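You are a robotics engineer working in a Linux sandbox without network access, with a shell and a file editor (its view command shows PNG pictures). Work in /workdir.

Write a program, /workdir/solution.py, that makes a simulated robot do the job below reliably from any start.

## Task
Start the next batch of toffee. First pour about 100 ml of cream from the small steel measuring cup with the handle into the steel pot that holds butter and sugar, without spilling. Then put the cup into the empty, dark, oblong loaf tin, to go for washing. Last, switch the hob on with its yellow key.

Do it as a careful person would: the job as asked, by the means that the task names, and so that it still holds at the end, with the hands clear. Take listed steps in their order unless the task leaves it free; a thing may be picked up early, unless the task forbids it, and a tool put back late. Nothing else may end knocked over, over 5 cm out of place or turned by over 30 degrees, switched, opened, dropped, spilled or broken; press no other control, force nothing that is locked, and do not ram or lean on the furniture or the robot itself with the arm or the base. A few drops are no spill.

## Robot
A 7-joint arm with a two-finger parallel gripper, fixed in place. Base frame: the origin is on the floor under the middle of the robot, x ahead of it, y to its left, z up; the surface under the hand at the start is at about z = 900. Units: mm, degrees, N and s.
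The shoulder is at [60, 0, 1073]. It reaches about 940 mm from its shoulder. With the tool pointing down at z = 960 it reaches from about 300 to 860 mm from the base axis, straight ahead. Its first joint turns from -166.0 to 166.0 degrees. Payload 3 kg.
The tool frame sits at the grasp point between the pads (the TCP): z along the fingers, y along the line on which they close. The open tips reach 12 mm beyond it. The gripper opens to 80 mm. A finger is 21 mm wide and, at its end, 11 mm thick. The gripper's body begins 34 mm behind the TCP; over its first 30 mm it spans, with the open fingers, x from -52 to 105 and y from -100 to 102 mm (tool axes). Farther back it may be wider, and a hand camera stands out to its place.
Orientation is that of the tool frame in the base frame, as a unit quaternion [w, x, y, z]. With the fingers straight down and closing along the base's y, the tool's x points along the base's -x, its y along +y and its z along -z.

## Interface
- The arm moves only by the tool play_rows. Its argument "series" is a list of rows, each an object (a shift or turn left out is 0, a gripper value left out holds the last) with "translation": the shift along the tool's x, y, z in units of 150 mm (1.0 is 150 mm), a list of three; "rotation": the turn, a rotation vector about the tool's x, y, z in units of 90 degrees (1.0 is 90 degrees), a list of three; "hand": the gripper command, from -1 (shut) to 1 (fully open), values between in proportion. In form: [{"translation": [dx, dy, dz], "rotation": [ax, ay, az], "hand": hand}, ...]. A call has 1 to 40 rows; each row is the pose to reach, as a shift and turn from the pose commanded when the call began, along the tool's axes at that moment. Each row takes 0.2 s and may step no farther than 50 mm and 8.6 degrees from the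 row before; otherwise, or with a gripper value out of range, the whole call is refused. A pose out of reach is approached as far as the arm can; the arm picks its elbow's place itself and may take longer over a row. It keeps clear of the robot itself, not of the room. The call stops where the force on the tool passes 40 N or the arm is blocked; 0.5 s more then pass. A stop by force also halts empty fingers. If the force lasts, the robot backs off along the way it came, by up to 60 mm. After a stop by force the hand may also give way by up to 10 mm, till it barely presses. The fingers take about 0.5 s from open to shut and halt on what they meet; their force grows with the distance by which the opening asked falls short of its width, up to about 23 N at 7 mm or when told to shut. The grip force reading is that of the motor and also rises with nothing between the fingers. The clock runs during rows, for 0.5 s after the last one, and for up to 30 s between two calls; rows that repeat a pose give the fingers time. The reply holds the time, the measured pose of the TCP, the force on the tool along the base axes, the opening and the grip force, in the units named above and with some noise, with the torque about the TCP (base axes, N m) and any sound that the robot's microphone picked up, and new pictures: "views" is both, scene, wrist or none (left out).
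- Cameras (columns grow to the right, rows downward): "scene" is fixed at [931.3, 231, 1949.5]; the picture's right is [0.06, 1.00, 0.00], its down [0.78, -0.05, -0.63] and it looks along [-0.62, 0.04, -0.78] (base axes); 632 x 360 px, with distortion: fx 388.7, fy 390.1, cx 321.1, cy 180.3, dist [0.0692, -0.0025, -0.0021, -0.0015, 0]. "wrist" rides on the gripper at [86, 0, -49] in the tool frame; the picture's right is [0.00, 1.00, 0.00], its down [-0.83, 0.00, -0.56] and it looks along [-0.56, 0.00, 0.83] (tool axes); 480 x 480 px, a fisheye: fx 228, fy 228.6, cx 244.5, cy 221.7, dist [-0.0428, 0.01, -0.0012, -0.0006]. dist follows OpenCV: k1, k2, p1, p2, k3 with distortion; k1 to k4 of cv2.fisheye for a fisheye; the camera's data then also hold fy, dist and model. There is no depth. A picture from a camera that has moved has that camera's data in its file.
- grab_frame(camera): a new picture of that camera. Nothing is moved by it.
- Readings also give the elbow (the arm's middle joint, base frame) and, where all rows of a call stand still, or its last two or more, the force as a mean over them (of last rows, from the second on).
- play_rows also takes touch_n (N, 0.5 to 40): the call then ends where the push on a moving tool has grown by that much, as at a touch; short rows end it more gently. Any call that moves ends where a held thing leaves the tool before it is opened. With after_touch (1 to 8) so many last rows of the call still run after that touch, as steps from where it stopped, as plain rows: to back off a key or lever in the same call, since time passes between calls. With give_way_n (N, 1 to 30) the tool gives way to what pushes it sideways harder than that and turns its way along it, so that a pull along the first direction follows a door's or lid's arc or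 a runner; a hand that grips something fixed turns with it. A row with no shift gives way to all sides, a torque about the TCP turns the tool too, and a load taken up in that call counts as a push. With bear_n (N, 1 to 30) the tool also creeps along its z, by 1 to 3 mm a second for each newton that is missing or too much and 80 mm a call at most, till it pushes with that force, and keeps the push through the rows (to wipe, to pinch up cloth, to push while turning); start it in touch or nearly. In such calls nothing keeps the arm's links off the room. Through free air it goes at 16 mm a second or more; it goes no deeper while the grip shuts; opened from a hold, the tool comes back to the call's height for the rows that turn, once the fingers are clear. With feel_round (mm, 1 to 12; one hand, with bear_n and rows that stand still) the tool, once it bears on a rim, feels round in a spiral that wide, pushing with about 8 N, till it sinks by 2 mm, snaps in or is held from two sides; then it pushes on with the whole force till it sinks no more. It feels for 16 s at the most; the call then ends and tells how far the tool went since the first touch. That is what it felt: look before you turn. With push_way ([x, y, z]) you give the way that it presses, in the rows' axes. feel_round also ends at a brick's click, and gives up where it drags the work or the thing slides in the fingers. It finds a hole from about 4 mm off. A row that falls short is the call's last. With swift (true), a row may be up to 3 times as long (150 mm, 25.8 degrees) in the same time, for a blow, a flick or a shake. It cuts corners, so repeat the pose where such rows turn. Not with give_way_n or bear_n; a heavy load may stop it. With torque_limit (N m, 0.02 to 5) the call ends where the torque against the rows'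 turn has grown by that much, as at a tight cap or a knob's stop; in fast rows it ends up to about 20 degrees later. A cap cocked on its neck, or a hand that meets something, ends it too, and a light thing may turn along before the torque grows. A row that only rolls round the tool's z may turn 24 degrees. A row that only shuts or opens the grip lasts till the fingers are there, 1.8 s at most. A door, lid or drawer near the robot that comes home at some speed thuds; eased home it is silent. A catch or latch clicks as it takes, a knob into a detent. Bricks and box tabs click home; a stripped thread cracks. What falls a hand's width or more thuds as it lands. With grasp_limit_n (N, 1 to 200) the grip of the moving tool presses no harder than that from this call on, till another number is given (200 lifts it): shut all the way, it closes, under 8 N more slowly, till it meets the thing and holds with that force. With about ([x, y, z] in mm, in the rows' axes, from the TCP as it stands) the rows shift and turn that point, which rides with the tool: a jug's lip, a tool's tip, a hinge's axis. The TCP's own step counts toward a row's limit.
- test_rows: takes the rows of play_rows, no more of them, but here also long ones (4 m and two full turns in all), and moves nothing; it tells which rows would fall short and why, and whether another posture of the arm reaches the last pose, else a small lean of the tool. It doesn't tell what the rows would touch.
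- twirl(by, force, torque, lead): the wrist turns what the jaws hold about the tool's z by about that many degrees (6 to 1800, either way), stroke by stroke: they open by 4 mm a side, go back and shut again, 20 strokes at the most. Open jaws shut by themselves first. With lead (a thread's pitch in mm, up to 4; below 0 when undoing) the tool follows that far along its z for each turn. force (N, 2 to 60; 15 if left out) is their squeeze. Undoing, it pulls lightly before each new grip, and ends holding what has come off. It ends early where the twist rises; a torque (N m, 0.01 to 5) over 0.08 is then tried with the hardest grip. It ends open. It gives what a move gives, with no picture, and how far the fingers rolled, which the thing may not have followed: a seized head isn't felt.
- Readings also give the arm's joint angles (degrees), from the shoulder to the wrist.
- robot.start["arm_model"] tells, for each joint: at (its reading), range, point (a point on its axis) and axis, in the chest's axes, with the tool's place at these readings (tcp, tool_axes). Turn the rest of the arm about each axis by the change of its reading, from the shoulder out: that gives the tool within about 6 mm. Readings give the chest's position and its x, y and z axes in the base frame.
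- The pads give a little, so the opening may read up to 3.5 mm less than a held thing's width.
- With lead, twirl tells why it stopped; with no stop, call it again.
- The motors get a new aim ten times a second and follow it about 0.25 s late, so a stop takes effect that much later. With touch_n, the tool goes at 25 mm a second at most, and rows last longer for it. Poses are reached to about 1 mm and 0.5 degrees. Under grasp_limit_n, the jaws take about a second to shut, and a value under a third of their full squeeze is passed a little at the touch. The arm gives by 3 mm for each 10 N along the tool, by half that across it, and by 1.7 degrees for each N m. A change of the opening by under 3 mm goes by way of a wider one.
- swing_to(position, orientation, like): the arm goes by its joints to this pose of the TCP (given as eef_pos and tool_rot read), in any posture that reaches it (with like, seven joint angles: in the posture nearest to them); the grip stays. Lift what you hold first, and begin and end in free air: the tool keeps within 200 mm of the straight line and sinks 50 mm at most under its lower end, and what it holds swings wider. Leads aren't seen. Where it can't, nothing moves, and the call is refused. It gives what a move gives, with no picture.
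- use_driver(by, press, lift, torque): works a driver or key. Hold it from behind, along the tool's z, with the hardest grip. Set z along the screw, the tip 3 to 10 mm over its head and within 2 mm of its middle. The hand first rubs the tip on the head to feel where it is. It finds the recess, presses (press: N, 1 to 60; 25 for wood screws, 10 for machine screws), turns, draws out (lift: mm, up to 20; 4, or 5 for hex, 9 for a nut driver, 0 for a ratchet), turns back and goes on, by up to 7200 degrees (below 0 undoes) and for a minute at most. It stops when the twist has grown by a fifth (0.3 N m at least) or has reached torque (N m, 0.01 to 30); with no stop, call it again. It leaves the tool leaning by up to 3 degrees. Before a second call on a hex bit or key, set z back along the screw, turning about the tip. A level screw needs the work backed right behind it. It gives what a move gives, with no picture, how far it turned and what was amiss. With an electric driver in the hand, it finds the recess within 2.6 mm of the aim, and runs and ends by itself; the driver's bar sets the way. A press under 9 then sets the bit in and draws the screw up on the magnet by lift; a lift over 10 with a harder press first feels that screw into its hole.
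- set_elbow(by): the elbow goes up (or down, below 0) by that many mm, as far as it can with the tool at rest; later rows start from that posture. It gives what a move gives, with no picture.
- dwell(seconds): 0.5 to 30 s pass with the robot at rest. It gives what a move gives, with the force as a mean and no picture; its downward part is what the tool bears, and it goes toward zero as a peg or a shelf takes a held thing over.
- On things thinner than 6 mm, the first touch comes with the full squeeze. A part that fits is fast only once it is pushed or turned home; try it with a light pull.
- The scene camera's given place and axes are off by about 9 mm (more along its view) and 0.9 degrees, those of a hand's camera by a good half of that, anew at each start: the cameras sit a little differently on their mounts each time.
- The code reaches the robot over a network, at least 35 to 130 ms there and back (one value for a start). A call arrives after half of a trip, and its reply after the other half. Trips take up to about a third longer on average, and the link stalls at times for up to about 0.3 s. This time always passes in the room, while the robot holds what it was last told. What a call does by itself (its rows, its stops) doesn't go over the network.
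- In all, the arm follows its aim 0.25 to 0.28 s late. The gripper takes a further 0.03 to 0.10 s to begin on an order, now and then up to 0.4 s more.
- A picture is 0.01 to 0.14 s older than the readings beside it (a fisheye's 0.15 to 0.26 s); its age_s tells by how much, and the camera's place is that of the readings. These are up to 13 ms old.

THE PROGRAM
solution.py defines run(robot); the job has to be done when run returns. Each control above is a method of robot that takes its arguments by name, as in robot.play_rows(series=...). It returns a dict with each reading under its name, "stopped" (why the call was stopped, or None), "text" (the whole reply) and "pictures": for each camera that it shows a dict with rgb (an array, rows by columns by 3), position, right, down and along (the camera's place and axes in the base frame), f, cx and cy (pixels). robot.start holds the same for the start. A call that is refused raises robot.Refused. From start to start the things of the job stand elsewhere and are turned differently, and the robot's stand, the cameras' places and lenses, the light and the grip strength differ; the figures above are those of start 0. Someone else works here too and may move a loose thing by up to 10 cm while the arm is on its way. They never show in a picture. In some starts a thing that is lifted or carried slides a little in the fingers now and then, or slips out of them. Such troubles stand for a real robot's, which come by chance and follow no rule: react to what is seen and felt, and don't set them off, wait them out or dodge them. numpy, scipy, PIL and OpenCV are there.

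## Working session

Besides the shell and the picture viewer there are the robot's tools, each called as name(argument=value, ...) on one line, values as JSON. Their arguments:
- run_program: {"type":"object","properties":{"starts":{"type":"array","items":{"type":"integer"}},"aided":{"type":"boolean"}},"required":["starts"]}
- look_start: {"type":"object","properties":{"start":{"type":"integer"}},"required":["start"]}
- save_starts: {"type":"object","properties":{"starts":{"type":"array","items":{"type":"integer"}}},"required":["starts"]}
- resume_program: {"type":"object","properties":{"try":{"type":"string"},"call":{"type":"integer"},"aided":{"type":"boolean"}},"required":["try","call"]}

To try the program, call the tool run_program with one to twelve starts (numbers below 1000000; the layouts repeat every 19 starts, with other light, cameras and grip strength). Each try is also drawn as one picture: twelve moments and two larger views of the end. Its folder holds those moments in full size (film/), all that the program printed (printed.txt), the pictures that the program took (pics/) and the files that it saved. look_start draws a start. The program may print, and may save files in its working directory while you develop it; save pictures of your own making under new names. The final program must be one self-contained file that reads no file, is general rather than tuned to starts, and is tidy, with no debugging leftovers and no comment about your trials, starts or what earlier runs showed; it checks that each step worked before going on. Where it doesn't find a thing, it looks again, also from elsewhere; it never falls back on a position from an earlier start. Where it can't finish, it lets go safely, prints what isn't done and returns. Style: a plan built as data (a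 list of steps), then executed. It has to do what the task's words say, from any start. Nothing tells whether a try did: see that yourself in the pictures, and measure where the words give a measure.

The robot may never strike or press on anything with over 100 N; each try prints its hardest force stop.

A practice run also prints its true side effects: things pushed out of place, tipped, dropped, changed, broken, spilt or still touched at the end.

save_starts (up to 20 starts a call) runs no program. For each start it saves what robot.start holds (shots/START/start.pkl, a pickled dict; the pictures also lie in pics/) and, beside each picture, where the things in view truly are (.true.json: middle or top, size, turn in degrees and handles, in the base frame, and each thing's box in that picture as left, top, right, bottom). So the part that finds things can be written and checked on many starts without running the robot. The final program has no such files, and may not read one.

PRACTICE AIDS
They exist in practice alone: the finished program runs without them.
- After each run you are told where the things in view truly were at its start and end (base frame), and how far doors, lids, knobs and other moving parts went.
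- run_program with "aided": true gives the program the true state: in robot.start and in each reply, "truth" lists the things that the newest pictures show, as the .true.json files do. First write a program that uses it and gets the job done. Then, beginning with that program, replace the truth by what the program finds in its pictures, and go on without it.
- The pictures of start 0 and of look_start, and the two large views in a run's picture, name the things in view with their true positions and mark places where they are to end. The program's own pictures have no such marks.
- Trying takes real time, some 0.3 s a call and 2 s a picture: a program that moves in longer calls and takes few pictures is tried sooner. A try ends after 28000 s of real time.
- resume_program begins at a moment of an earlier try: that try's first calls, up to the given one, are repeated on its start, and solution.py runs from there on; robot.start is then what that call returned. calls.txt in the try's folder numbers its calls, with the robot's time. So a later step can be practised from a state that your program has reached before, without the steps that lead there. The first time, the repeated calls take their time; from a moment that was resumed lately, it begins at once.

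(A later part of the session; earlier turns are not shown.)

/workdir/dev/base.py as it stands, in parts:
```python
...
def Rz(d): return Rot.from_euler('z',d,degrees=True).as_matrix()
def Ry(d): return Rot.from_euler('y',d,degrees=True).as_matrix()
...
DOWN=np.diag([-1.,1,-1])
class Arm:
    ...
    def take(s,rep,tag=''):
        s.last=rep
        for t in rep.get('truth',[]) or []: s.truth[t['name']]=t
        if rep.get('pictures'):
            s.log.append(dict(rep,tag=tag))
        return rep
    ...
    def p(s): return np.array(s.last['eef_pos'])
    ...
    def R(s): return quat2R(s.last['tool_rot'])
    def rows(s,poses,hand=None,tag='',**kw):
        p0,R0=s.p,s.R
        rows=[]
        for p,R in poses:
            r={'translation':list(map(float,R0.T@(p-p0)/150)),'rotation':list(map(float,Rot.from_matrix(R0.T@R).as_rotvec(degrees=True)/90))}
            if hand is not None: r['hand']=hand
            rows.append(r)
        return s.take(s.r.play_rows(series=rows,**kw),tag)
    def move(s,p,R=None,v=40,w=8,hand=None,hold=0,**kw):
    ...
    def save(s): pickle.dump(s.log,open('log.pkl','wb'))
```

```bash
cd /workdir; ls runs/002_start0 runs/002_start0/pics; cut -c1-600 runs/002_start0/printed.txt; cat > dev/mont.py <<'EOF'
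import sys,glob
from PIL import Image, ImageDraw
def mont(files,out,cols=3,scale=1.0,crop=None):
    ims=[Image.open(f).convert('RGB') if isinstance(f,str) else Image.fromarray(f) for f in files]
    if crop: ims=[i.crop(crop) for i in ims]
    ims=[i.resize((int(i.width*scale),int(i.height*scale)),Image.LANCZOS) for i in ims]
    w=max(i.width for i in ims);h=max(i.height for i in ims)
    W=Image.new('RGB',(w*cols,h*((len(ims)+cols-1)//cols)))
    for k,i in enumerate(ims):
        W.paste(i,((k%cols)*w,(k//cols)*h))
        ImageDraw.Draw(W).text(((k%cols)*w+3,(k//cols)*h+3),files[k][-28:] if isinstance(files[k],str) else str(k),fill=(255,0,0))
    W.save(out)
if __name__=='__main__':
    mont(sys.argv[4:],sys.argv[1],int(sys.argv[2]),float(sys.argv[3]))
EOF
python3 dev/mont.py /tmp/m.png 3 1.3 $(ls runs/002_start0/pics/*wrist.png | sed -n 2,7p);  python3 dev/mont.py /tmp/m2.png 3 1.3 $(ls runs/002_start0/pics/*wrist.png | sed -n 8,14p)
```

```text
runs/002_start0:
calls.txt
film
film.png
log.pkl
pics
printed.txt
solution.py

runs/002_start0/pics:
000_scene.json
000_scene.png
000_wrist.json
000_wrist.png
001_scene.json
001_scene.png
001_wrist.json
001_wrist.png
002_wrist.json
002_wrist.png
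003_wrist.json
003_wrist.png
004_scene.json
004_scene.png
004_wrist.json
004_wrist.png
007_wrist.json
007_wrist.png
009_wrist.json
009_wrist.png
010_wrist.json
010_wrist.png
011_scene.json
011_scene.png
011_wrist.json
011_wrist.png
013_scene.json
013_scene.png
013_wrist.json
013_wrist.png
015_scene.json
015_scene.png
015_wrist.json
015_wrist.png
016_scene.json
016_scene.png
016_wrist.json
016_wrist.png
017_scene.json
017_scene.png
017_wrist.json
017_wrist.png
018_scene.json
018_scene.png
018_wrist.json
018_wrist.png
020_wrist.json
020_wrist.png
t: 2.8
eef_pos: [311.6, 422.3, 1202.3]
tool_rot: [0.0, 0.0, 1.0, 0.0]
ft_force: [0.1, 0.5, 0.4]
mean force: [0.21, 0.34, -0.12]
wrist_torque: [0.01, -0.03, 0.02]
opening: 80.1
gripper_force: 0.1
joint angles: [60.2, -12.7, -0.9, 113.4, -0.2, 79.3, 59.3]
elbow: [66.4, 10.6, 1400.4]
joints allow a turn about the tool's z of: [60.0, -270.0]
chest position: [0.1, -0.2, 1073.0]
chest axes: [[1.0, 0.0, 0.0], [0.0, 1.0, 0.0], [0.0, 0.0, 1.0]]
t: 4.8
eef_pos: [352.9, 435.4, 1071.6]
tool_rot: [-0.001, 0.323, 0.946, 0.0]
ft_force: [-0.1, -0.1, -0.6]
mean force: [0.68, 0.52, -0.47]
wrist_torque: [-0.01, 0.03, -0.01]
opening: 80.1
gripper_force: 0.0
joint angles: [55.0, -3.8, 1.0, 122.9, 0.3, 61.0, 93.6]
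elbow: [97.7, 49.0, 1394.7]
joints allow a turn about the tool's z of: [20.0, -300.0]
chest position: [0.1, -0.2, 1073.0]
chest axes: [[1.0, 0.0, 0.0], [0.0, 1.0, 0.0], [0.0, 0.0, 1.0]]
t: 11.6
eef_pos: [323.3, 459.5, 992.5]
tool_rot: [0.002, 0.327, 0.945, 0.0]
ft_force: [-0.1, -0.1, 0.6]
mean force: [0.0, -0.06, -0.1]
wrist_torque: [0.0, -0.01, 0.0]
opening: 80.1
gripper_force: 0.1
joint angles: [56.2, 2.4, 4.1, 128.0, -0.5, 49.6, 98.7]
elbow: [110.4, 80.5, 1382.5]
chest position: [0.1, -0.2, 1073.0]
chest axes: [[1.0, 0.0, 0.0], [0.0, 1.0, 0.0], [0.0, 0.0, 1.0]]
{'stopped': None, 'text': 'would fall short: row 1, 2 (row 1: the arm is stretched; short by 280.0 mm and 0.0 degrees; another posture of the arm reaches the last pose)', 'would fall short': 'row 1, 2 (row 1: the arm is stretched; short by 280.0 mm and 0.0 degrees; another posture of the arm reaches the last pose)', 'truth': [{'name': 'measuring cup', 'centre': [336.0, 449.0, 926.0], 'size': [165.0, 78.0, 52.0], 'yaw': 142.0, 'tilt': 0, 'foot_top_z': [900.0, 952.0], 'handles': [[297.0, 478.0, 950.0]]}, {'name': 'steel pot', 'centre': [620.0, 325.0, 1040.0], 'size': [369.0, 245.0, 152.0], 'yaw'
dict_keys(['stopped', 'text', 'taken', 'truth', 'pictures'])
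```

View /tmp/m.png

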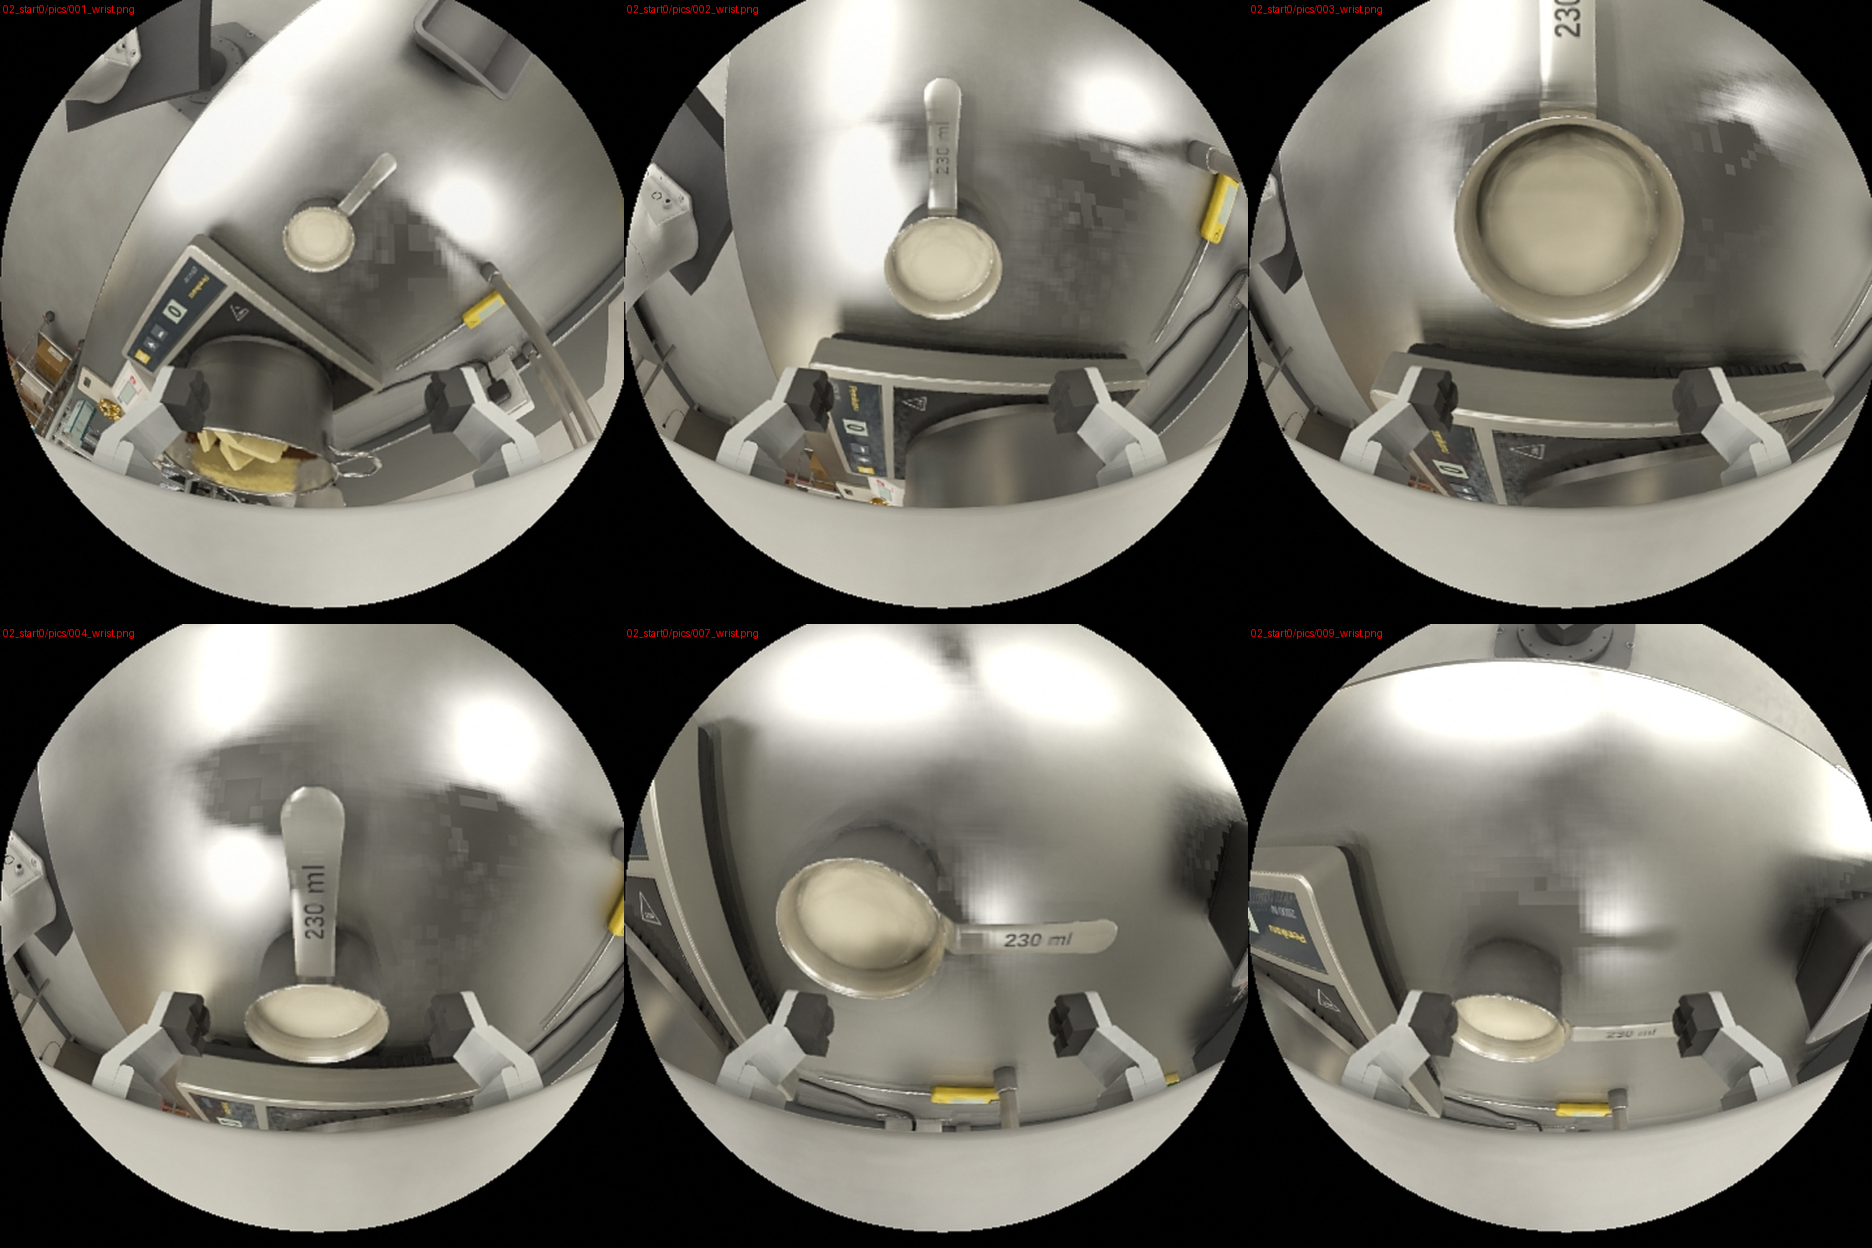

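View /tmp/m2.png

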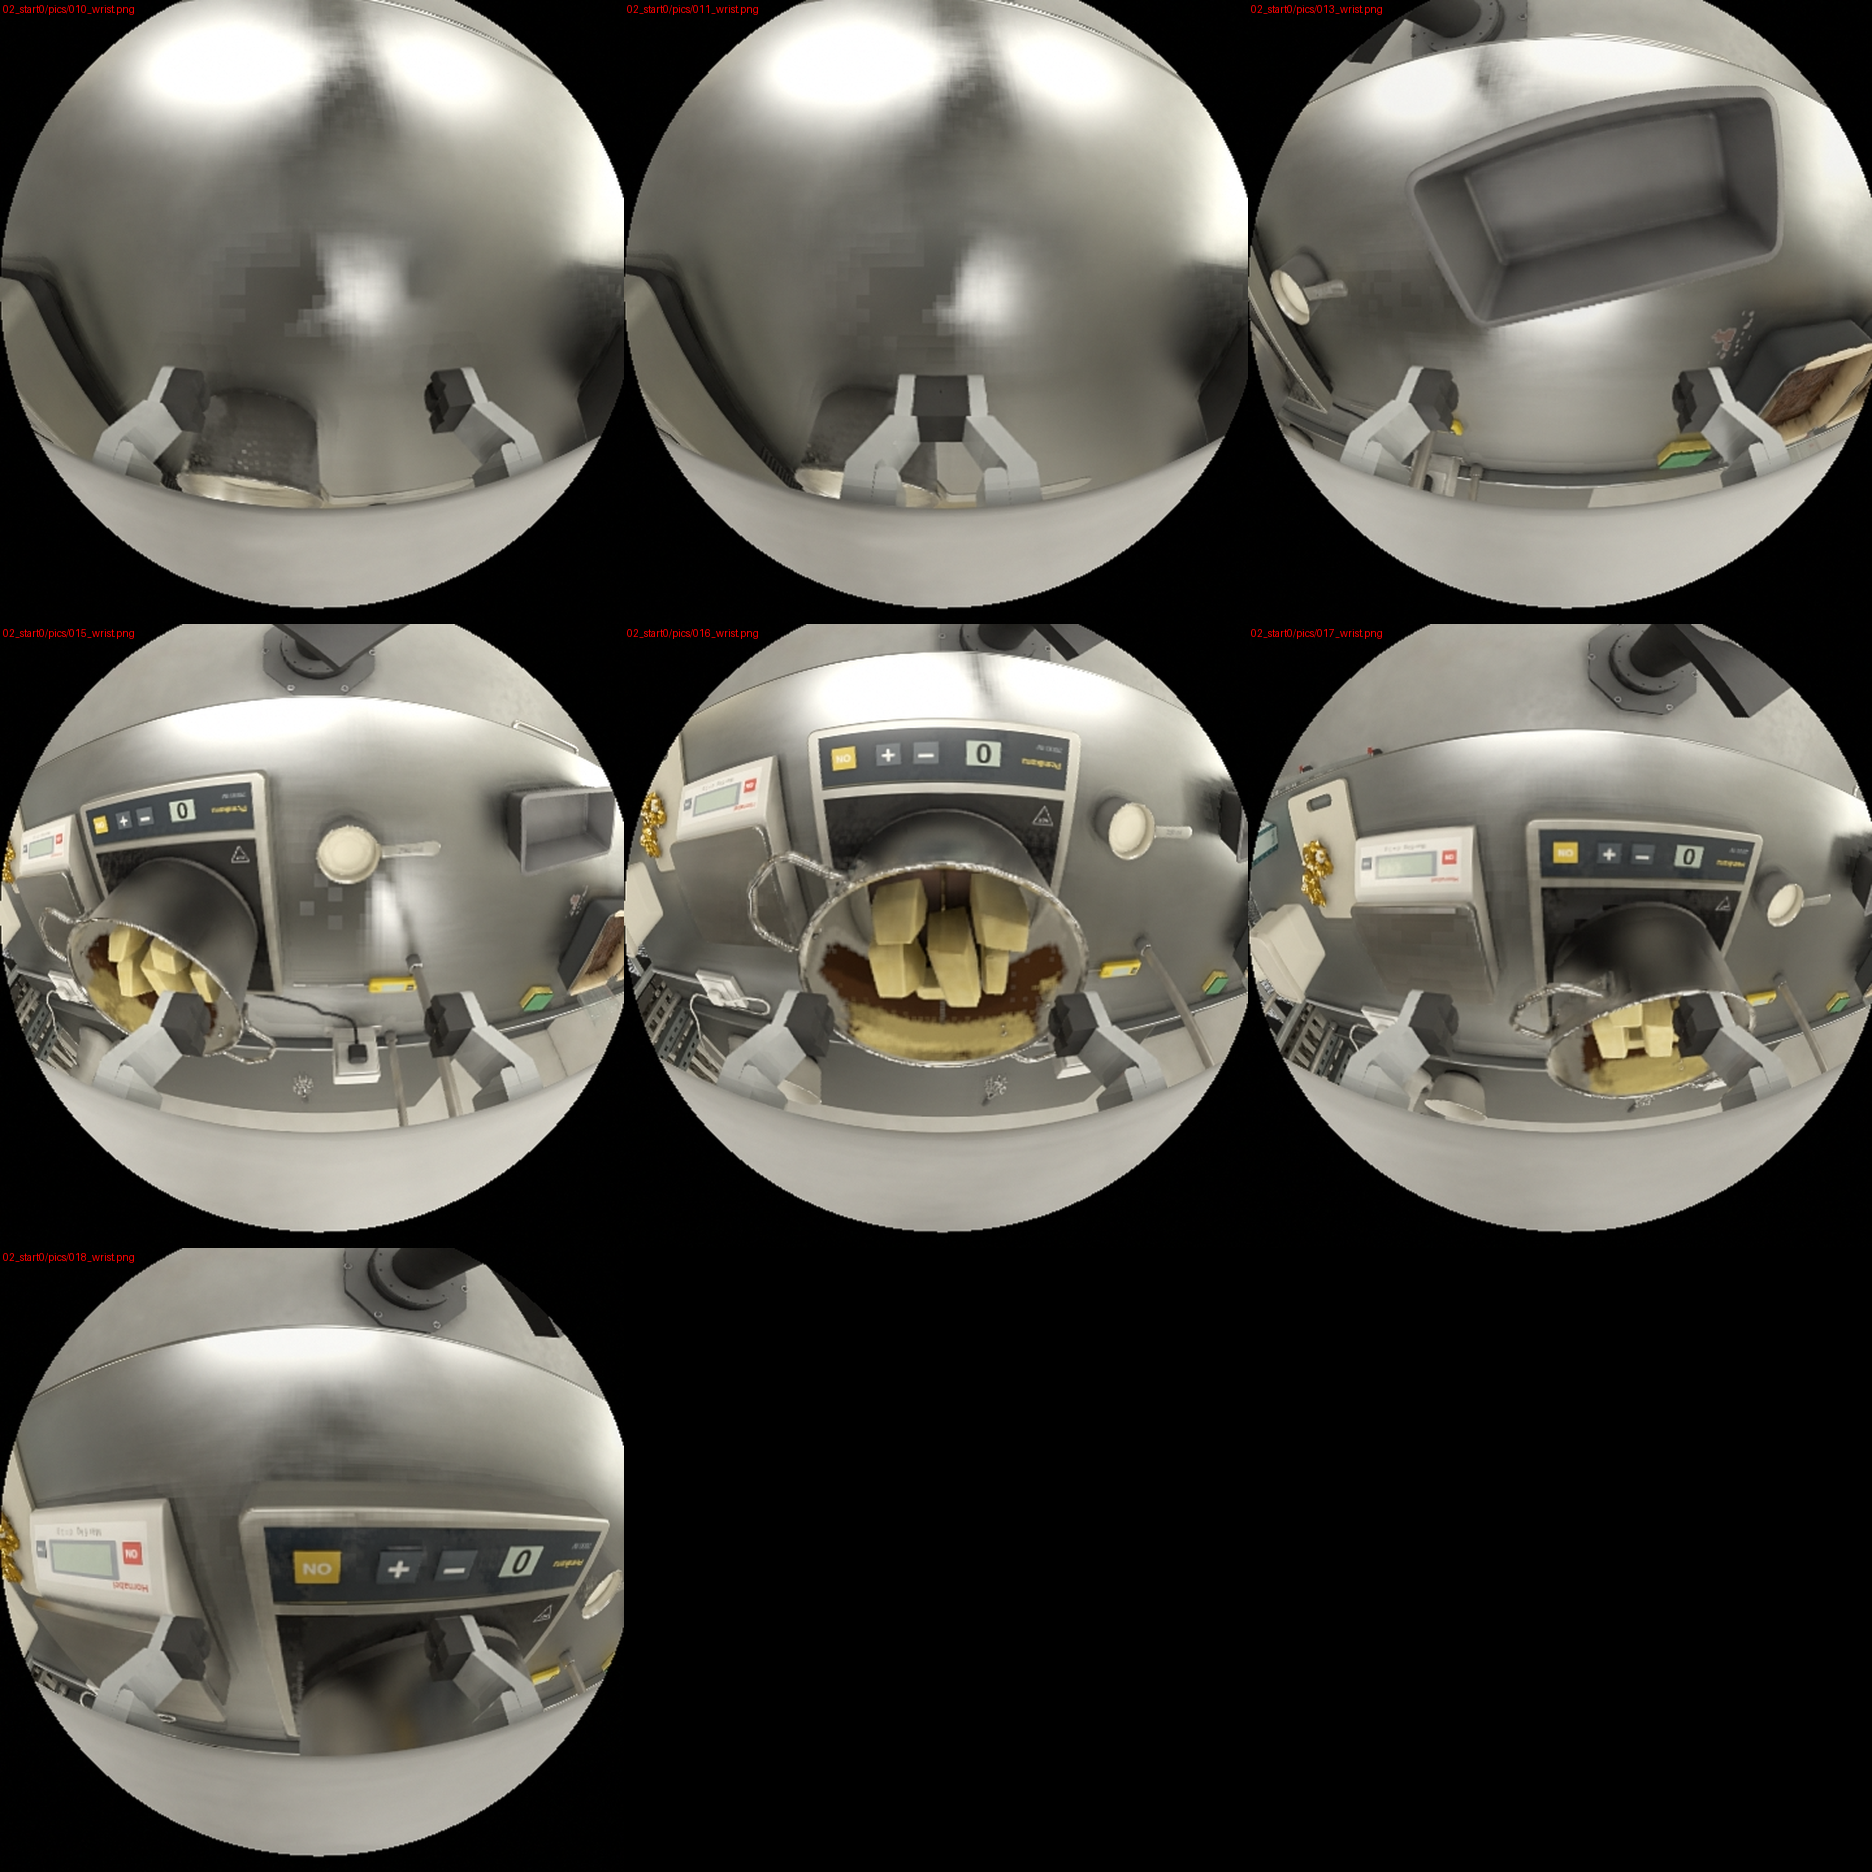

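```bash
cd /workdir; cat > dev/cam.py <<'EOF'
import numpy as np, cv2
from scipy.spatial.transform import Rotation as Rot
class Cam:
    def __init__(s,pic,dp=np.zeros(3),dr=np.zeros(3)):
        s.rgb=pic['rgb']; s.R0=np.array([pic['right'],pic['down'],pic['along']],float).T
        s.p=np.array(pic['position'],float)+s.R0@dp; s.R=s.R0@Rot.from_rotvec(dr,degrees=True).as_matrix()
        s.f=np.array([pic['f'],pic['fy']]); s.c=np.array([pic['cx'],pic['cy']]); s.k=np.array(pic['dist']); s.fish=pic['model']=='fisheye'
    def project(s,P):
        Q=(np.asarray(P,float)-s.p)@s.R; k=s.k
        if s.fish:
            r=np.hypot(Q[...,0],Q[...,1])+1e-9; t=np.arctan2(r,Q[...,2]); t2=t*t
            td=t*(1+t2*(k[0]+t2*(k[1]+t2*(k[2]+t2*k[3]))))
            return Q[...,:2]*(td/r)[...,None]*s.f+s.c
        x=Q[...,0]/Q[...,2];y=Q[...,1]/Q[...,2];r2=x*x+y*y;g=1+r2*(k[0]+r2*(k[1]+r2*k[4]))
        return np.stack([x*g+2*k[2]*x*y+k[3]*(r2+2*x*x),y*g+k[2]*(r2+2*y*y)+2*k[3]*x*y],-1)*s.f+s.c
    def rays(s,uv):
        m=(np.asarray(uv,float)-s.c)/s.f; k=s.k
        if s.fish:
            td=np.linalg.norm(m,axis=-1)+1e-12; t=td.copy()
            for _ in range(8):
                t2=t*t; t=td/(1+t2*(k[0]+t2*(k[1]+t2*(k[2]+t2*k[3]))))
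            d=np.concatenate([m*(np.sin(t)/td)[...,None],np.cos(t)[...,None]],-1)
        else:
            u=cv2.undistortPoints(m.reshape(-1,1,2),np.eye(3),k).reshape(m.shape); d=np.concatenate([u,np.ones(u.shape[:-1]+(1,))],-1); d/=np.linalg.norm(d,axis=-1,keepdims=True)
        return d@s.R.T
    def onz(s,uv,z):
        d=s.rays(uv); return s.p+d*((z-s.p[2])/d[...,2])[...,None]
    def top(s,c,z,half,res,yaw=0):
        a=np.radians(yaw); ex=np.array([np.cos(a),np.sin(a),0]); ey=np.array([np.sin(a),-np.cos(a),0])
        hx,hy=(half,half) if np.isscalar(half) else half
        X,Y=np.meshgrid(np.arange(-hx,hx+1e-6,res),np.arange(-hy,hy+1e-6,res))
        P=np.array([c[0],c[1],z])+X[...,None]*ex+Y[...,None]*ey
        uv=s.project(P).astype(np.float32)
        return cv2.remap(s.rgb,uv[...,0],uv[...,1],cv2.INTER_CUBIC)
def grid(im,res,step=10):
    im=im.copy(); h,w=im.shape[:2]
    for i in range(-60,61):
        for j in range(-60,61):
            x=int(round((w-1)/2+i*step/res)); y=int(round((h-1)/2+j*step/res))
            if 0<=x<w and 0<=y<h: cv2.circle(im,(x,y),2 if (i%5==0 and j%5==0) else 1,(255,0,0) if (i==0 or j==0) else (0,0,255),-1)
    return im
EOF
cat > /tmp/t.py <<'EOF'
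import sys; sys.path.insert(0,'dev')
from cam import *; from mont import mont; import pickle
L=pickle.load(open('runs/002_start0/log.pkl','rb'))
y=np.radians(142); d=np.array([np.cos(y),np.sin(y),0]); bowl=np.array([336,449,952])-43.5*d
ims=[]
for i in [2,3,4,5]:
    c=Cam(L[i]['pictures']['wrist']); print(c.p-bowl)
    ims.append(grid(c.top(bowl+40*d,952,(100,50),0.22,142),0.22))
mont(ims,'/tmp/m.png',2)
EOF
python3 /tmp/t.py
```

```text
[-84.77846778  65.28127418 168.9       ]
[-36.57846778  27.28127418  89.        ]
[-114.37846778   89.98127418   89.2       ]
[-83.57846778 -44.11872582  96.8       ]
```

View /tmp/m.png

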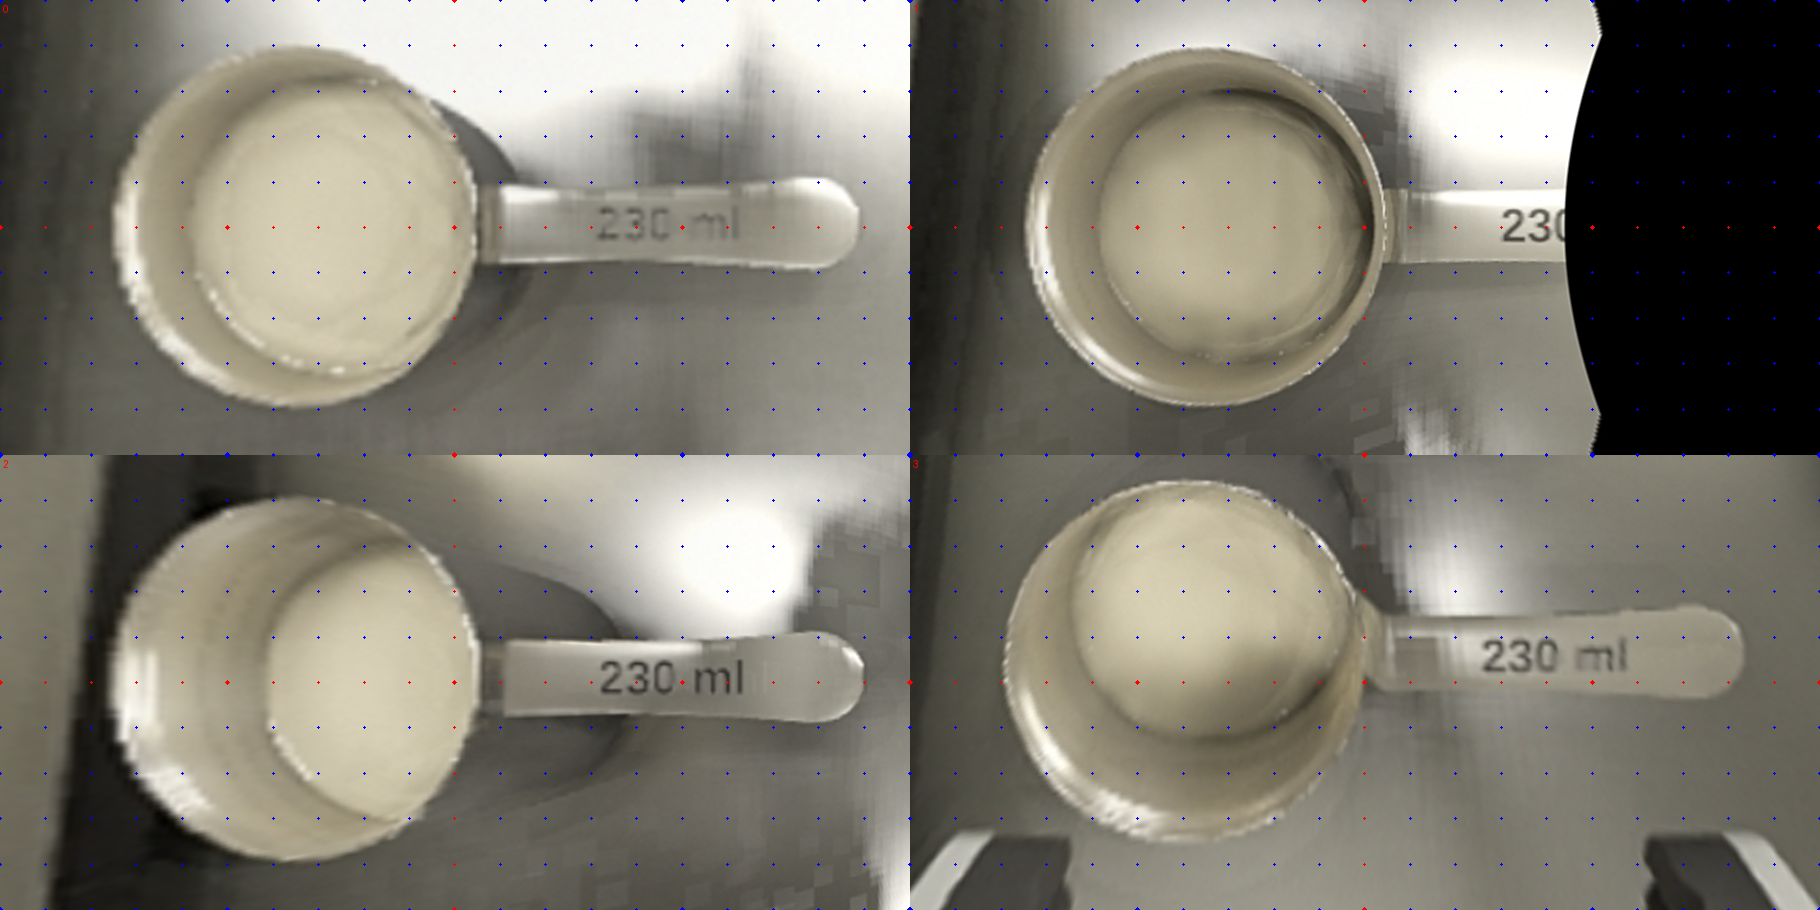

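```bash
cd /workdir; cat > dev/e2.py <<'EOF'
def weigh(a,s=10,tag=''):
    r=a.take(a.r.dwell(seconds=s)); print('W',tag,r['t'],r['mean force'],r['wrist_torque'],r['opening'],r['gripper_force'],{k:v for k,v in r.items() if 'sound' in k or 'hear' in k}); return r
def run(robot):
    a=Arm(robot)
    c=a.truth['measuring cup']; y=np.radians(c['yaw']); d=np.array([np.cos(y),np.sin(y),0])
    bowl=np.array(c['centre'])-43.5*d; bowl[2]=950
    R=Rz(c['yaw'])@DOWN
    g=bowl+56*d
    a.move(g+[0,0,150],R,hold=2,hand=0,views='wrist')
    a.move(g+[0,0,40],R,hold=2,views='wrist')
    weigh(a,10,'empty');weigh(a,10,'empty');weigh(a,10,'empty')
    a.move(g,R,v=15,hold=2,views='wrist')
    a.move(g,R,hold=5,hand=-1,views='wrist')
    a.move(g+[0,0,40],R,v=5,hold=2,views='both'); print(a.truth['measuring cup'])
    weigh(a,10,'full');weigh(a,10,'full');weigh(a,10,'full')
    a.move(g+[0,0,260],R,v=10,hold=2)
    R1=Rz(-15)@DOWN
    lip=np.array([620-25*.7,325-25*.7,0])
    def pose(th):
        Rt=R1@Ry(-th)
        L=lip+[0,0,1130+52*max(0,np.cos(np.radians(th)))]
        return L-Rt@np.array([95,0,-2]),Rt
    a.move([430,330,1210],R1,v=10,w=4)
    a.move(*pose(10),v=10,w=2,hold=2,views='both'); print(a.truth['measuring cup'],a.last['joint angles'])
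    weigh(a,10,'t10')
    th=10
    for t in [20,30,40,50,60,70,80,90,100,110]:
        a.rows([pose(x) for x in np.linspace(th,t,11)[1:]]+[pose(t)]*3,views='wrist' if t not in (50,90) else 'both'); th=t
        print(a.last['text'][:a.last['text'].find('truth')].replace('\n','; '))
        weigh(a,10,f't{t}')
    a.rows([pose(x) for x in np.linspace(th,10,31)[1:]])
    a.move([430,330,1210],R1,v=20,w=4)
    a.move(g+[0,0,260],R,v=20,w=6)
    a.move(g+[0,0,40],R,v=20,hold=2,views='both'); print(a.truth['measuring cup'])
    weigh(a,10,'done');weigh(a,10,'done');weigh(a,10,'done')
    a.move(g,R,v=5,hold=2)
    a.move(g,R,hold=4,hand=0)
    a.move(g+[0,0,40],R,v=20,hold=2,views='wrist')
    weigh(a,10,'empty');weigh(a,10,'empty')
    a.save()
EOF
cat dev/base.py dev/e2.py > solution.py
```

```text
(no output)
```

run_program(starts=[0], aided=true)

```text
start 0: the program ran to its end; ended at 324 s after 47 calls; force stops 1, the hardest at 40 N; side effects: spilled 35 ml or g; something was spilt; picture: runs/003_start0/film.png
truly, at the start (base frame, mm): measuring cup middle [336.0, 449.0, 926.0], turned 142.0 degrees; steel pot middle [620.0, 325.0, 1040.0], turned -83.0 degrees; loaf tin middle [51.0, 621.0, 935.0], turned -28.0 degrees; hob power key middle [565.0, 123.0, 964.0], slid to -0.0 (shut 0.0, open 2.0)
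truly, at the end (base frame, mm): measuring cup middle [336.0, 449.0, 926.0], turned 142.0 degrees; steel pot middle [620.0, 325.0, 1040.0], turned -83.0 degrees; loaf tin middle [51.0, 621.0, 935.0], turned -28.0 degrees; hob power key middle [565.0, 123.0, 964.0], slid to -0.0 (shut 0.0, open 2.0); butter piece middle [550.0, 313.0, 1064.0], turned -134.0 degrees; muscovado sugar brick middle [593.0, 352.0, 996.0], turned -135.0 degrees; butter piece middle [602.0, 386.0, 1043.0], turned -131.0 degrees; probe thermometer middle [548.0, 654.0, 909.0], turned -45.0 degrees; induction hob middle [596.0, 301.0, 932.0], turned -45.0 degrees; butter piece middle [614.0, 336.0, 1058.0], turned -121.0 degrees; thermometer power key middle [471.0, 731.0, 919.0], slid to -0.0 (shut 0.0, open 2.0); hob minus key middle [505.0, 184.0, 964.0], slid to -0.0 (shut 0.0, open 2.0); butter piece middle [614.0, 262.0, 1059.0], turned -123.0 degrees; muscovado sugar brick middle [647.0, 298.0, 996.0], turned -135.0 degrees; hob plus key middle [531.0, 157.0, 964.0], slid to -0.0 (shut 0.0, open 2.0); butter piece middle [676.0, 298.0, 1063.0], turned -121.0 degrees
truly, parts that move: hob power key slides from 0 (shut) to 2 (open) mm: -0 at the start, -0 to -0 on the way, -0 at the end; hob minus key slides from 0 (shut) to 2 (open) mm: -0 at the start, -0 to -0 on the way, -0 at the end; thermometer power key slides from 0 (shut) to 2 (open) mm: -0 at the start, -0 to -0 on the way, -0 at the end; hob plus key slides from 0 (shut) to 2 (open) mm: -0 at the start, -0 to -0 on the way, -0 at the end; bench scale power key slides from 0 (shut) to 2 (open) mm: -0 at the start, -0 to -0 on the way, -0 at the end
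, 0.0, -0.01]; opening: 17.4; gripper_force: 22.8; joint angles: [67.5, -4.3, -28.2, 119.1, -98.1, 54.5, 114.2]; elbow: [115.4, 29.5, 1393.8]; joints allow a turn about the tool's z of: [0.0, -320.0]; chest position: [0.0, 0.0, 1073.1]; chest axes: [[1.0, 0.0, 0.0], [0.0, 1.0, 0.0], [0.0, 0.0, 1.0]
W t80 203.7 [0.01, 0.06, -0.72] [-0.01, 0.01, -0.03] 17.4 23.0 {}
t: 206.8; eef_pos: [605.4, 307.5, 1224.0]; tool_rot: [0.7, 0.093, 0.702, -0.093]; ft_force: [-0.2, -1.4, -1.2]; mean force: [-0.15, -0.11, -0.62]; wrist_torque: [0.01, 0.02, 0.01]; opening: 17.4; gripper_force: 23.2; joint angles: [124.6, -19.3, -75.3, 124.6, -118.0, 77.2, 118.7]; elbow: [174.1, -27.0, 1379.4]; joints allow a turn about the tool's z of: [0.0, -330.0]; chest position: [0.0, 0.0, 1073.1]; chest axes: [[1.0, 0.0, 0.0], [0.0, 1.0, 0.0], [0.0, 0.0, 1.0]
W t90 217.5 [-0.01, -0.04, -0.74] [0.0, 0.03, 0.0] 17.4 23.5 {}
t: 220.7; eef_pos: [588.4, 311.5, 1225.1]; tool_rot: [0.758, 0.083, 0.639, -0.097]; ft_force: [-0.4, -0.2, 2.9]; mean force: [-0.19, -0.28, 2.87]; wrist_torque: [0.1, 0.24, 0.01]; opening: 17.4; gripper_force: 22.8; joint angles: [132.2, -29.8, -78.2, 130.0, -133.0, 93.1, 118.6]; elbow: [215.1, -52.9, 1355.4]; joints allow a turn about the tool's z of: [20.0, -330.0]; chest position: [-0.1, 0.0, 1073.1]; chest axes: [[1.0, 0.0, 0.0001], [0.0, 1.0, 0.0], [-0.0001, 0.0, 1.0]
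W t100 231.3 [-0.24, 0.29, 2.49] [0.07, 0.21, -0.03] 17.4 23.2 {}
t: 234.5; eef_pos: [570.9, 317.2, 1224.7]; tool_rot: [0.807, 0.078, 0.575, -0.104]; ft_force: [-3.3, 2.0, 16.7]; mean force: [-3.98, 2.01, 17.27]; wrist_torque: [0.47, 0.98, 0.02]; opening: 17.4; gripper_force: 23.4; joint angles: [138.1, -34.9, -82.3, 133.6, -144.6, 105.0, 118.2]; elbow: [242.4, -53.8, 1338.0]; joints allow a turn about the tool's z of: [10.0, -340.0]; chest position: [-0.4, -0.1, 1073.1]; chest axes: [[1.0, 0.0, 0.0004], [0.0, 1.0, 0.0001], [-0.0004, -0.0001, 1.0]
W t110 245.1 [-3.74, 1.6, 16.74] [0.45, 0.96, 0.08] 17.4 23.4 {}
{'name': 'measuring cup', 'centre': [328.0, 454.0, 960.0], 'size': [165.0, 78.0, 52.0], 'yaw': 143.0, 'tilt': 22, 'foot_top_z': [905.0, 1016.0], 'handles': [[299.0, 477.0, 1000.0]]}
W done 275.1 [0.01, 0.01, -0.66] [0.0, 0.02, 0.01] 17.4 23.3 {}
W done 285.9 [0.07, 0.07, -0.67] [-0.03, 0.01, 0.0] 17.4 23.3 {}
W done 296.5 [0.02, -0.01, -0.62] [0.0, 0.0, 0.03] 17.4 22.6 {}
W empty 313.1 [0.0, 0.1, 0.08] [0.02, -0.02, -0.01] 39.8 0.0 {}
W empty 323.7 [0.05, -0.1, 0.03] [-0.02, 0.0, 0.01] 39.8 0.1 {}
```

```bash
cd /workdir; cut -c1-260 runs/003_start0/printed.txt | head -32;  python3 dev/mont.py /tmp/m.png 5 0.75 $(ls runs/003_start0/pics/*wrist.png | sed -n 3,22p)
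```

```text
W empty 16.8 [0.03, -0.09, 0.01] [0.04, 0.02, 0.0] 40.1 0.0 {}
W empty 27.4 [0.05, -0.03, 0.08] [-0.01, -0.03, 0.04] 40.1 0.0 {}
W empty 38.0 [0.02, -0.02, 0.02] [0.01, -0.05, -0.02] 40.1 0.0 {}
{'name': 'measuring cup', 'centre': [328.0, 455.0, 961.0], 'size': [165.0, 78.0, 52.0], 'yaw': 142.0, 'tilt': 21, 'foot_top_z': [907.0, 1015.0], 'handles': [[299.0, 478.0, 1000.0]]}
W full 54.8 [-0.14, -0.09, -1.81] [0.03, 0.05, -0.03] 17.3 22.8 {}
W full 65.4 [0.06, -0.04, -1.42] [0.03, 0.02, -0.02] 17.3 23.1 {}
W full 76.0 [0.0, 0.0, -1.33] [0.01, 0.03, -0.01] 17.3 23.1 {}
{'name': 'measuring cup', 'centre': [694.0, 281.0, 1164.0], 'size': [165.0, 78.0, 52.0], 'yaw': -14.0, 'tilt': 32, 'foot_top_z': [1097.0, 1231.0], 'handles': [[722.0, 273.0, 1210.0]]} [49.9, 21.8, -31.3, 76.8, 5.8, 75.5, 34.9]
W t10 107.0 [-6.24, -4.48, -4.2] [0.26, -0.66, 0.44] 17.3 23.4 {}
t: 110.2; eef_pos: [693.0, 277.3, 1200.6]; tool_rot: [0.154, 0.14, 0.978, -0.033]; ft_force: [-2.6, -15.1, -17.6]; mean force: [-2.19, -15.66, -17.5]; wrist_torque: [0.21, 0.14, -0.2]; opening: 17.3; gripper_force: 23.2; joint angles: [54.1, 18.9, -33.1, 81.9,
W t20 120.8 [-2.19, -15.75, -17.07] [0.2, 0.11, -0.17] 17.3 22.9 {}
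t: 124.0; eef_pos: [684.3, 287.1, 1213.9]; tool_rot: [0.246, 0.133, 0.958, -0.069]; ft_force: [10.2, -8.7, -24.8]; mean force: [9.97, -7.65, -24.47]; wrist_torque: [-1.78, 1.19, -1.13]; opening: 17.3; gripper_force: 22.6; joint angles: [60.3, 14.0, -34.6, 89.3
W t30 134.6 [10.03, -7.88, -24.7] [-1.75, 1.14, -1.15] 17.2 23.3 {}
t: 137.8; eef_pos: [669.7, 295.3, 1245.1]; tool_rot: [0.36, 0.112, 0.926, -0.001]; ft_force: [0.2, 0.1, -0.9]; mean force: [-0.23, -0.05, -1.04]; wrist_torque: [0.06, -0.02, -0.01]; opening: 17.2; gripper_force: 23.2; joint angles: [63.3, 3.6, -34.5, 102.2, -3
W t40 148.4 [-0.01, 0.02, -0.87] [0.01, -0.02, 0.01] 17.2 22.8 {}
t: 151.6; eef_pos: [662.6, 291.2, 1234.8]; tool_rot: [0.419, 0.119, 0.898, -0.058]; ft_force: [-0.8, 0.8, -0.2]; mean force: [0.1, 0.03, -0.96]; wrist_torque: [0.03, 0.01, 0.0]; opening: 17.4; gripper_force: 23.1; joint angles: [65.3, 2.5, -34.4, 105.4, -49.1,
W t50 162.2 [0.02, 0.02, -0.74] [-0.02, 0.01, 0.01] 17.4 22.7 {}
t: 165.4; eef_pos: [650.2, 294.0, 1236.6]; tool_rot: [0.495, 0.112, 0.86, -0.063]; ft_force: [-0.1, -0.4, -1.0]; mean force: [0.04, 0.14, -0.58]; wrist_torque: [-0.01, 0.06, -0.03]; opening: 17.4; gripper_force: 23.2; joint angles: [66.3, -0.7, -33.1, 110.3, -
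W t60 176.1 [0.04, 0.06, -0.71] [0.0, -0.01, 0.02] 17.4 23.0 {}
t: 179.3; eef_pos: [635.4, 298.9, 1236.5]; tool_rot: [0.569, 0.106, 0.812, -0.076]; ft_force: [-0.2, 0.1, -0.8]; mean force: [0.21, 0.04, -0.83]; wrist_torque: [-0.01, 0.03, -0.02]; opening: 17.4; gripper_force: 22.9; joint angles: [67.0, -2.8, -30.7, 114.5, -
W t70 189.9 [0.01, -0.01, -0.6] [0.02, 0.02, -0.01] 17.4 22.8 {}
t: 193.1; eef_pos: [619.9, 302.3, 1233.4]; tool_rot: [0.638, 0.101, 0.759, -0.083]; ft_force: [0.1, 0.4, -0.5]; mean force: [-0.33, -0.22, -0.79]; wrist_torque: [0.0, 0.0, -0.01]; opening: 17.4; gripper_force: 22.8; joint angles: [67.5, -4.3, -28.2, 119.1, -98
W t80 203.7 [0.01, 0.06, -0.72] [-0.01, 0.01, -0.03] 17.4 23.0 {}
t: 206.8; eef_pos: [605.4, 307.5, 1224.0]; tool_rot: [0.7, 0.093, 0.702, -0.093]; ft_force: [-0.2, -1.4, -1.2]; mean force: [-0.15, -0.11, -0.62]; wrist_torque: [0.01, 0.02, 0.01]; opening: 17.4; gripper_force: 23.2; joint angles: [124.6, -19.3, -75.3, 124.6, 
W t90 217.5 [-0.01, -0.04, -0.74] [0.0, 0.03, 0.0] 17.4 23.5 {}
t: 220.7; eef_pos: [588.4, 311.5, 1225.1]; tool_rot: [0.758, 0.083, 0.639, -0.097]; ft_force: [-0.4, -0.2, 2.9]; mean force: [-0.19, -0.28, 2.87]; wrist_torque: [0.1, 0.24, 0.01]; opening: 17.4; gripper_force: 22.8; joint angles: [132.2, -29.8, -78.2, 130.0, -
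W t100 231.3 [-0.24, 0.29, 2.49] [0.07, 0.21, -0.03] 17.4 23.2 {}
t: 234.5; eef_pos: [570.9, 317.2, 1224.7]; tool_rot: [0.807, 0.078, 0.575, -0.104]; ft_force: [-3.3, 2.0, 16.7]; mean force: [-3.98, 2.01, 17.27]; wrist_torque: [0.47, 0.98, 0.02]; opening: 17.4; gripper_force: 23.4; joint angles: [138.1, -34.9, -82.3, 133.6, 
W t110 245.1 [-3.74, 1.6, 16.74] [0.45, 0.96, 0.08] 17.4 23.4 {}
{'name': 'measuring cup', 'centre': [328.0, 454.0, 960.0], 'size': [165.0, 78.0, 52.0], 'yaw': 143.0, 'tilt': 22, 'foot_top_z': [905.0, 1016.0], 'handles': [[299.0, 477.0, 1000.0]]}
W done 275.1 [0.01, 0.01, -0.66] [0.0, 0.02, 0.01] 17.4 23.3 {}
W done 285.9 [0.07, 0.07, -0.67] [-0.03, 0.01, 0.0] 17.4 23.3 {}
```

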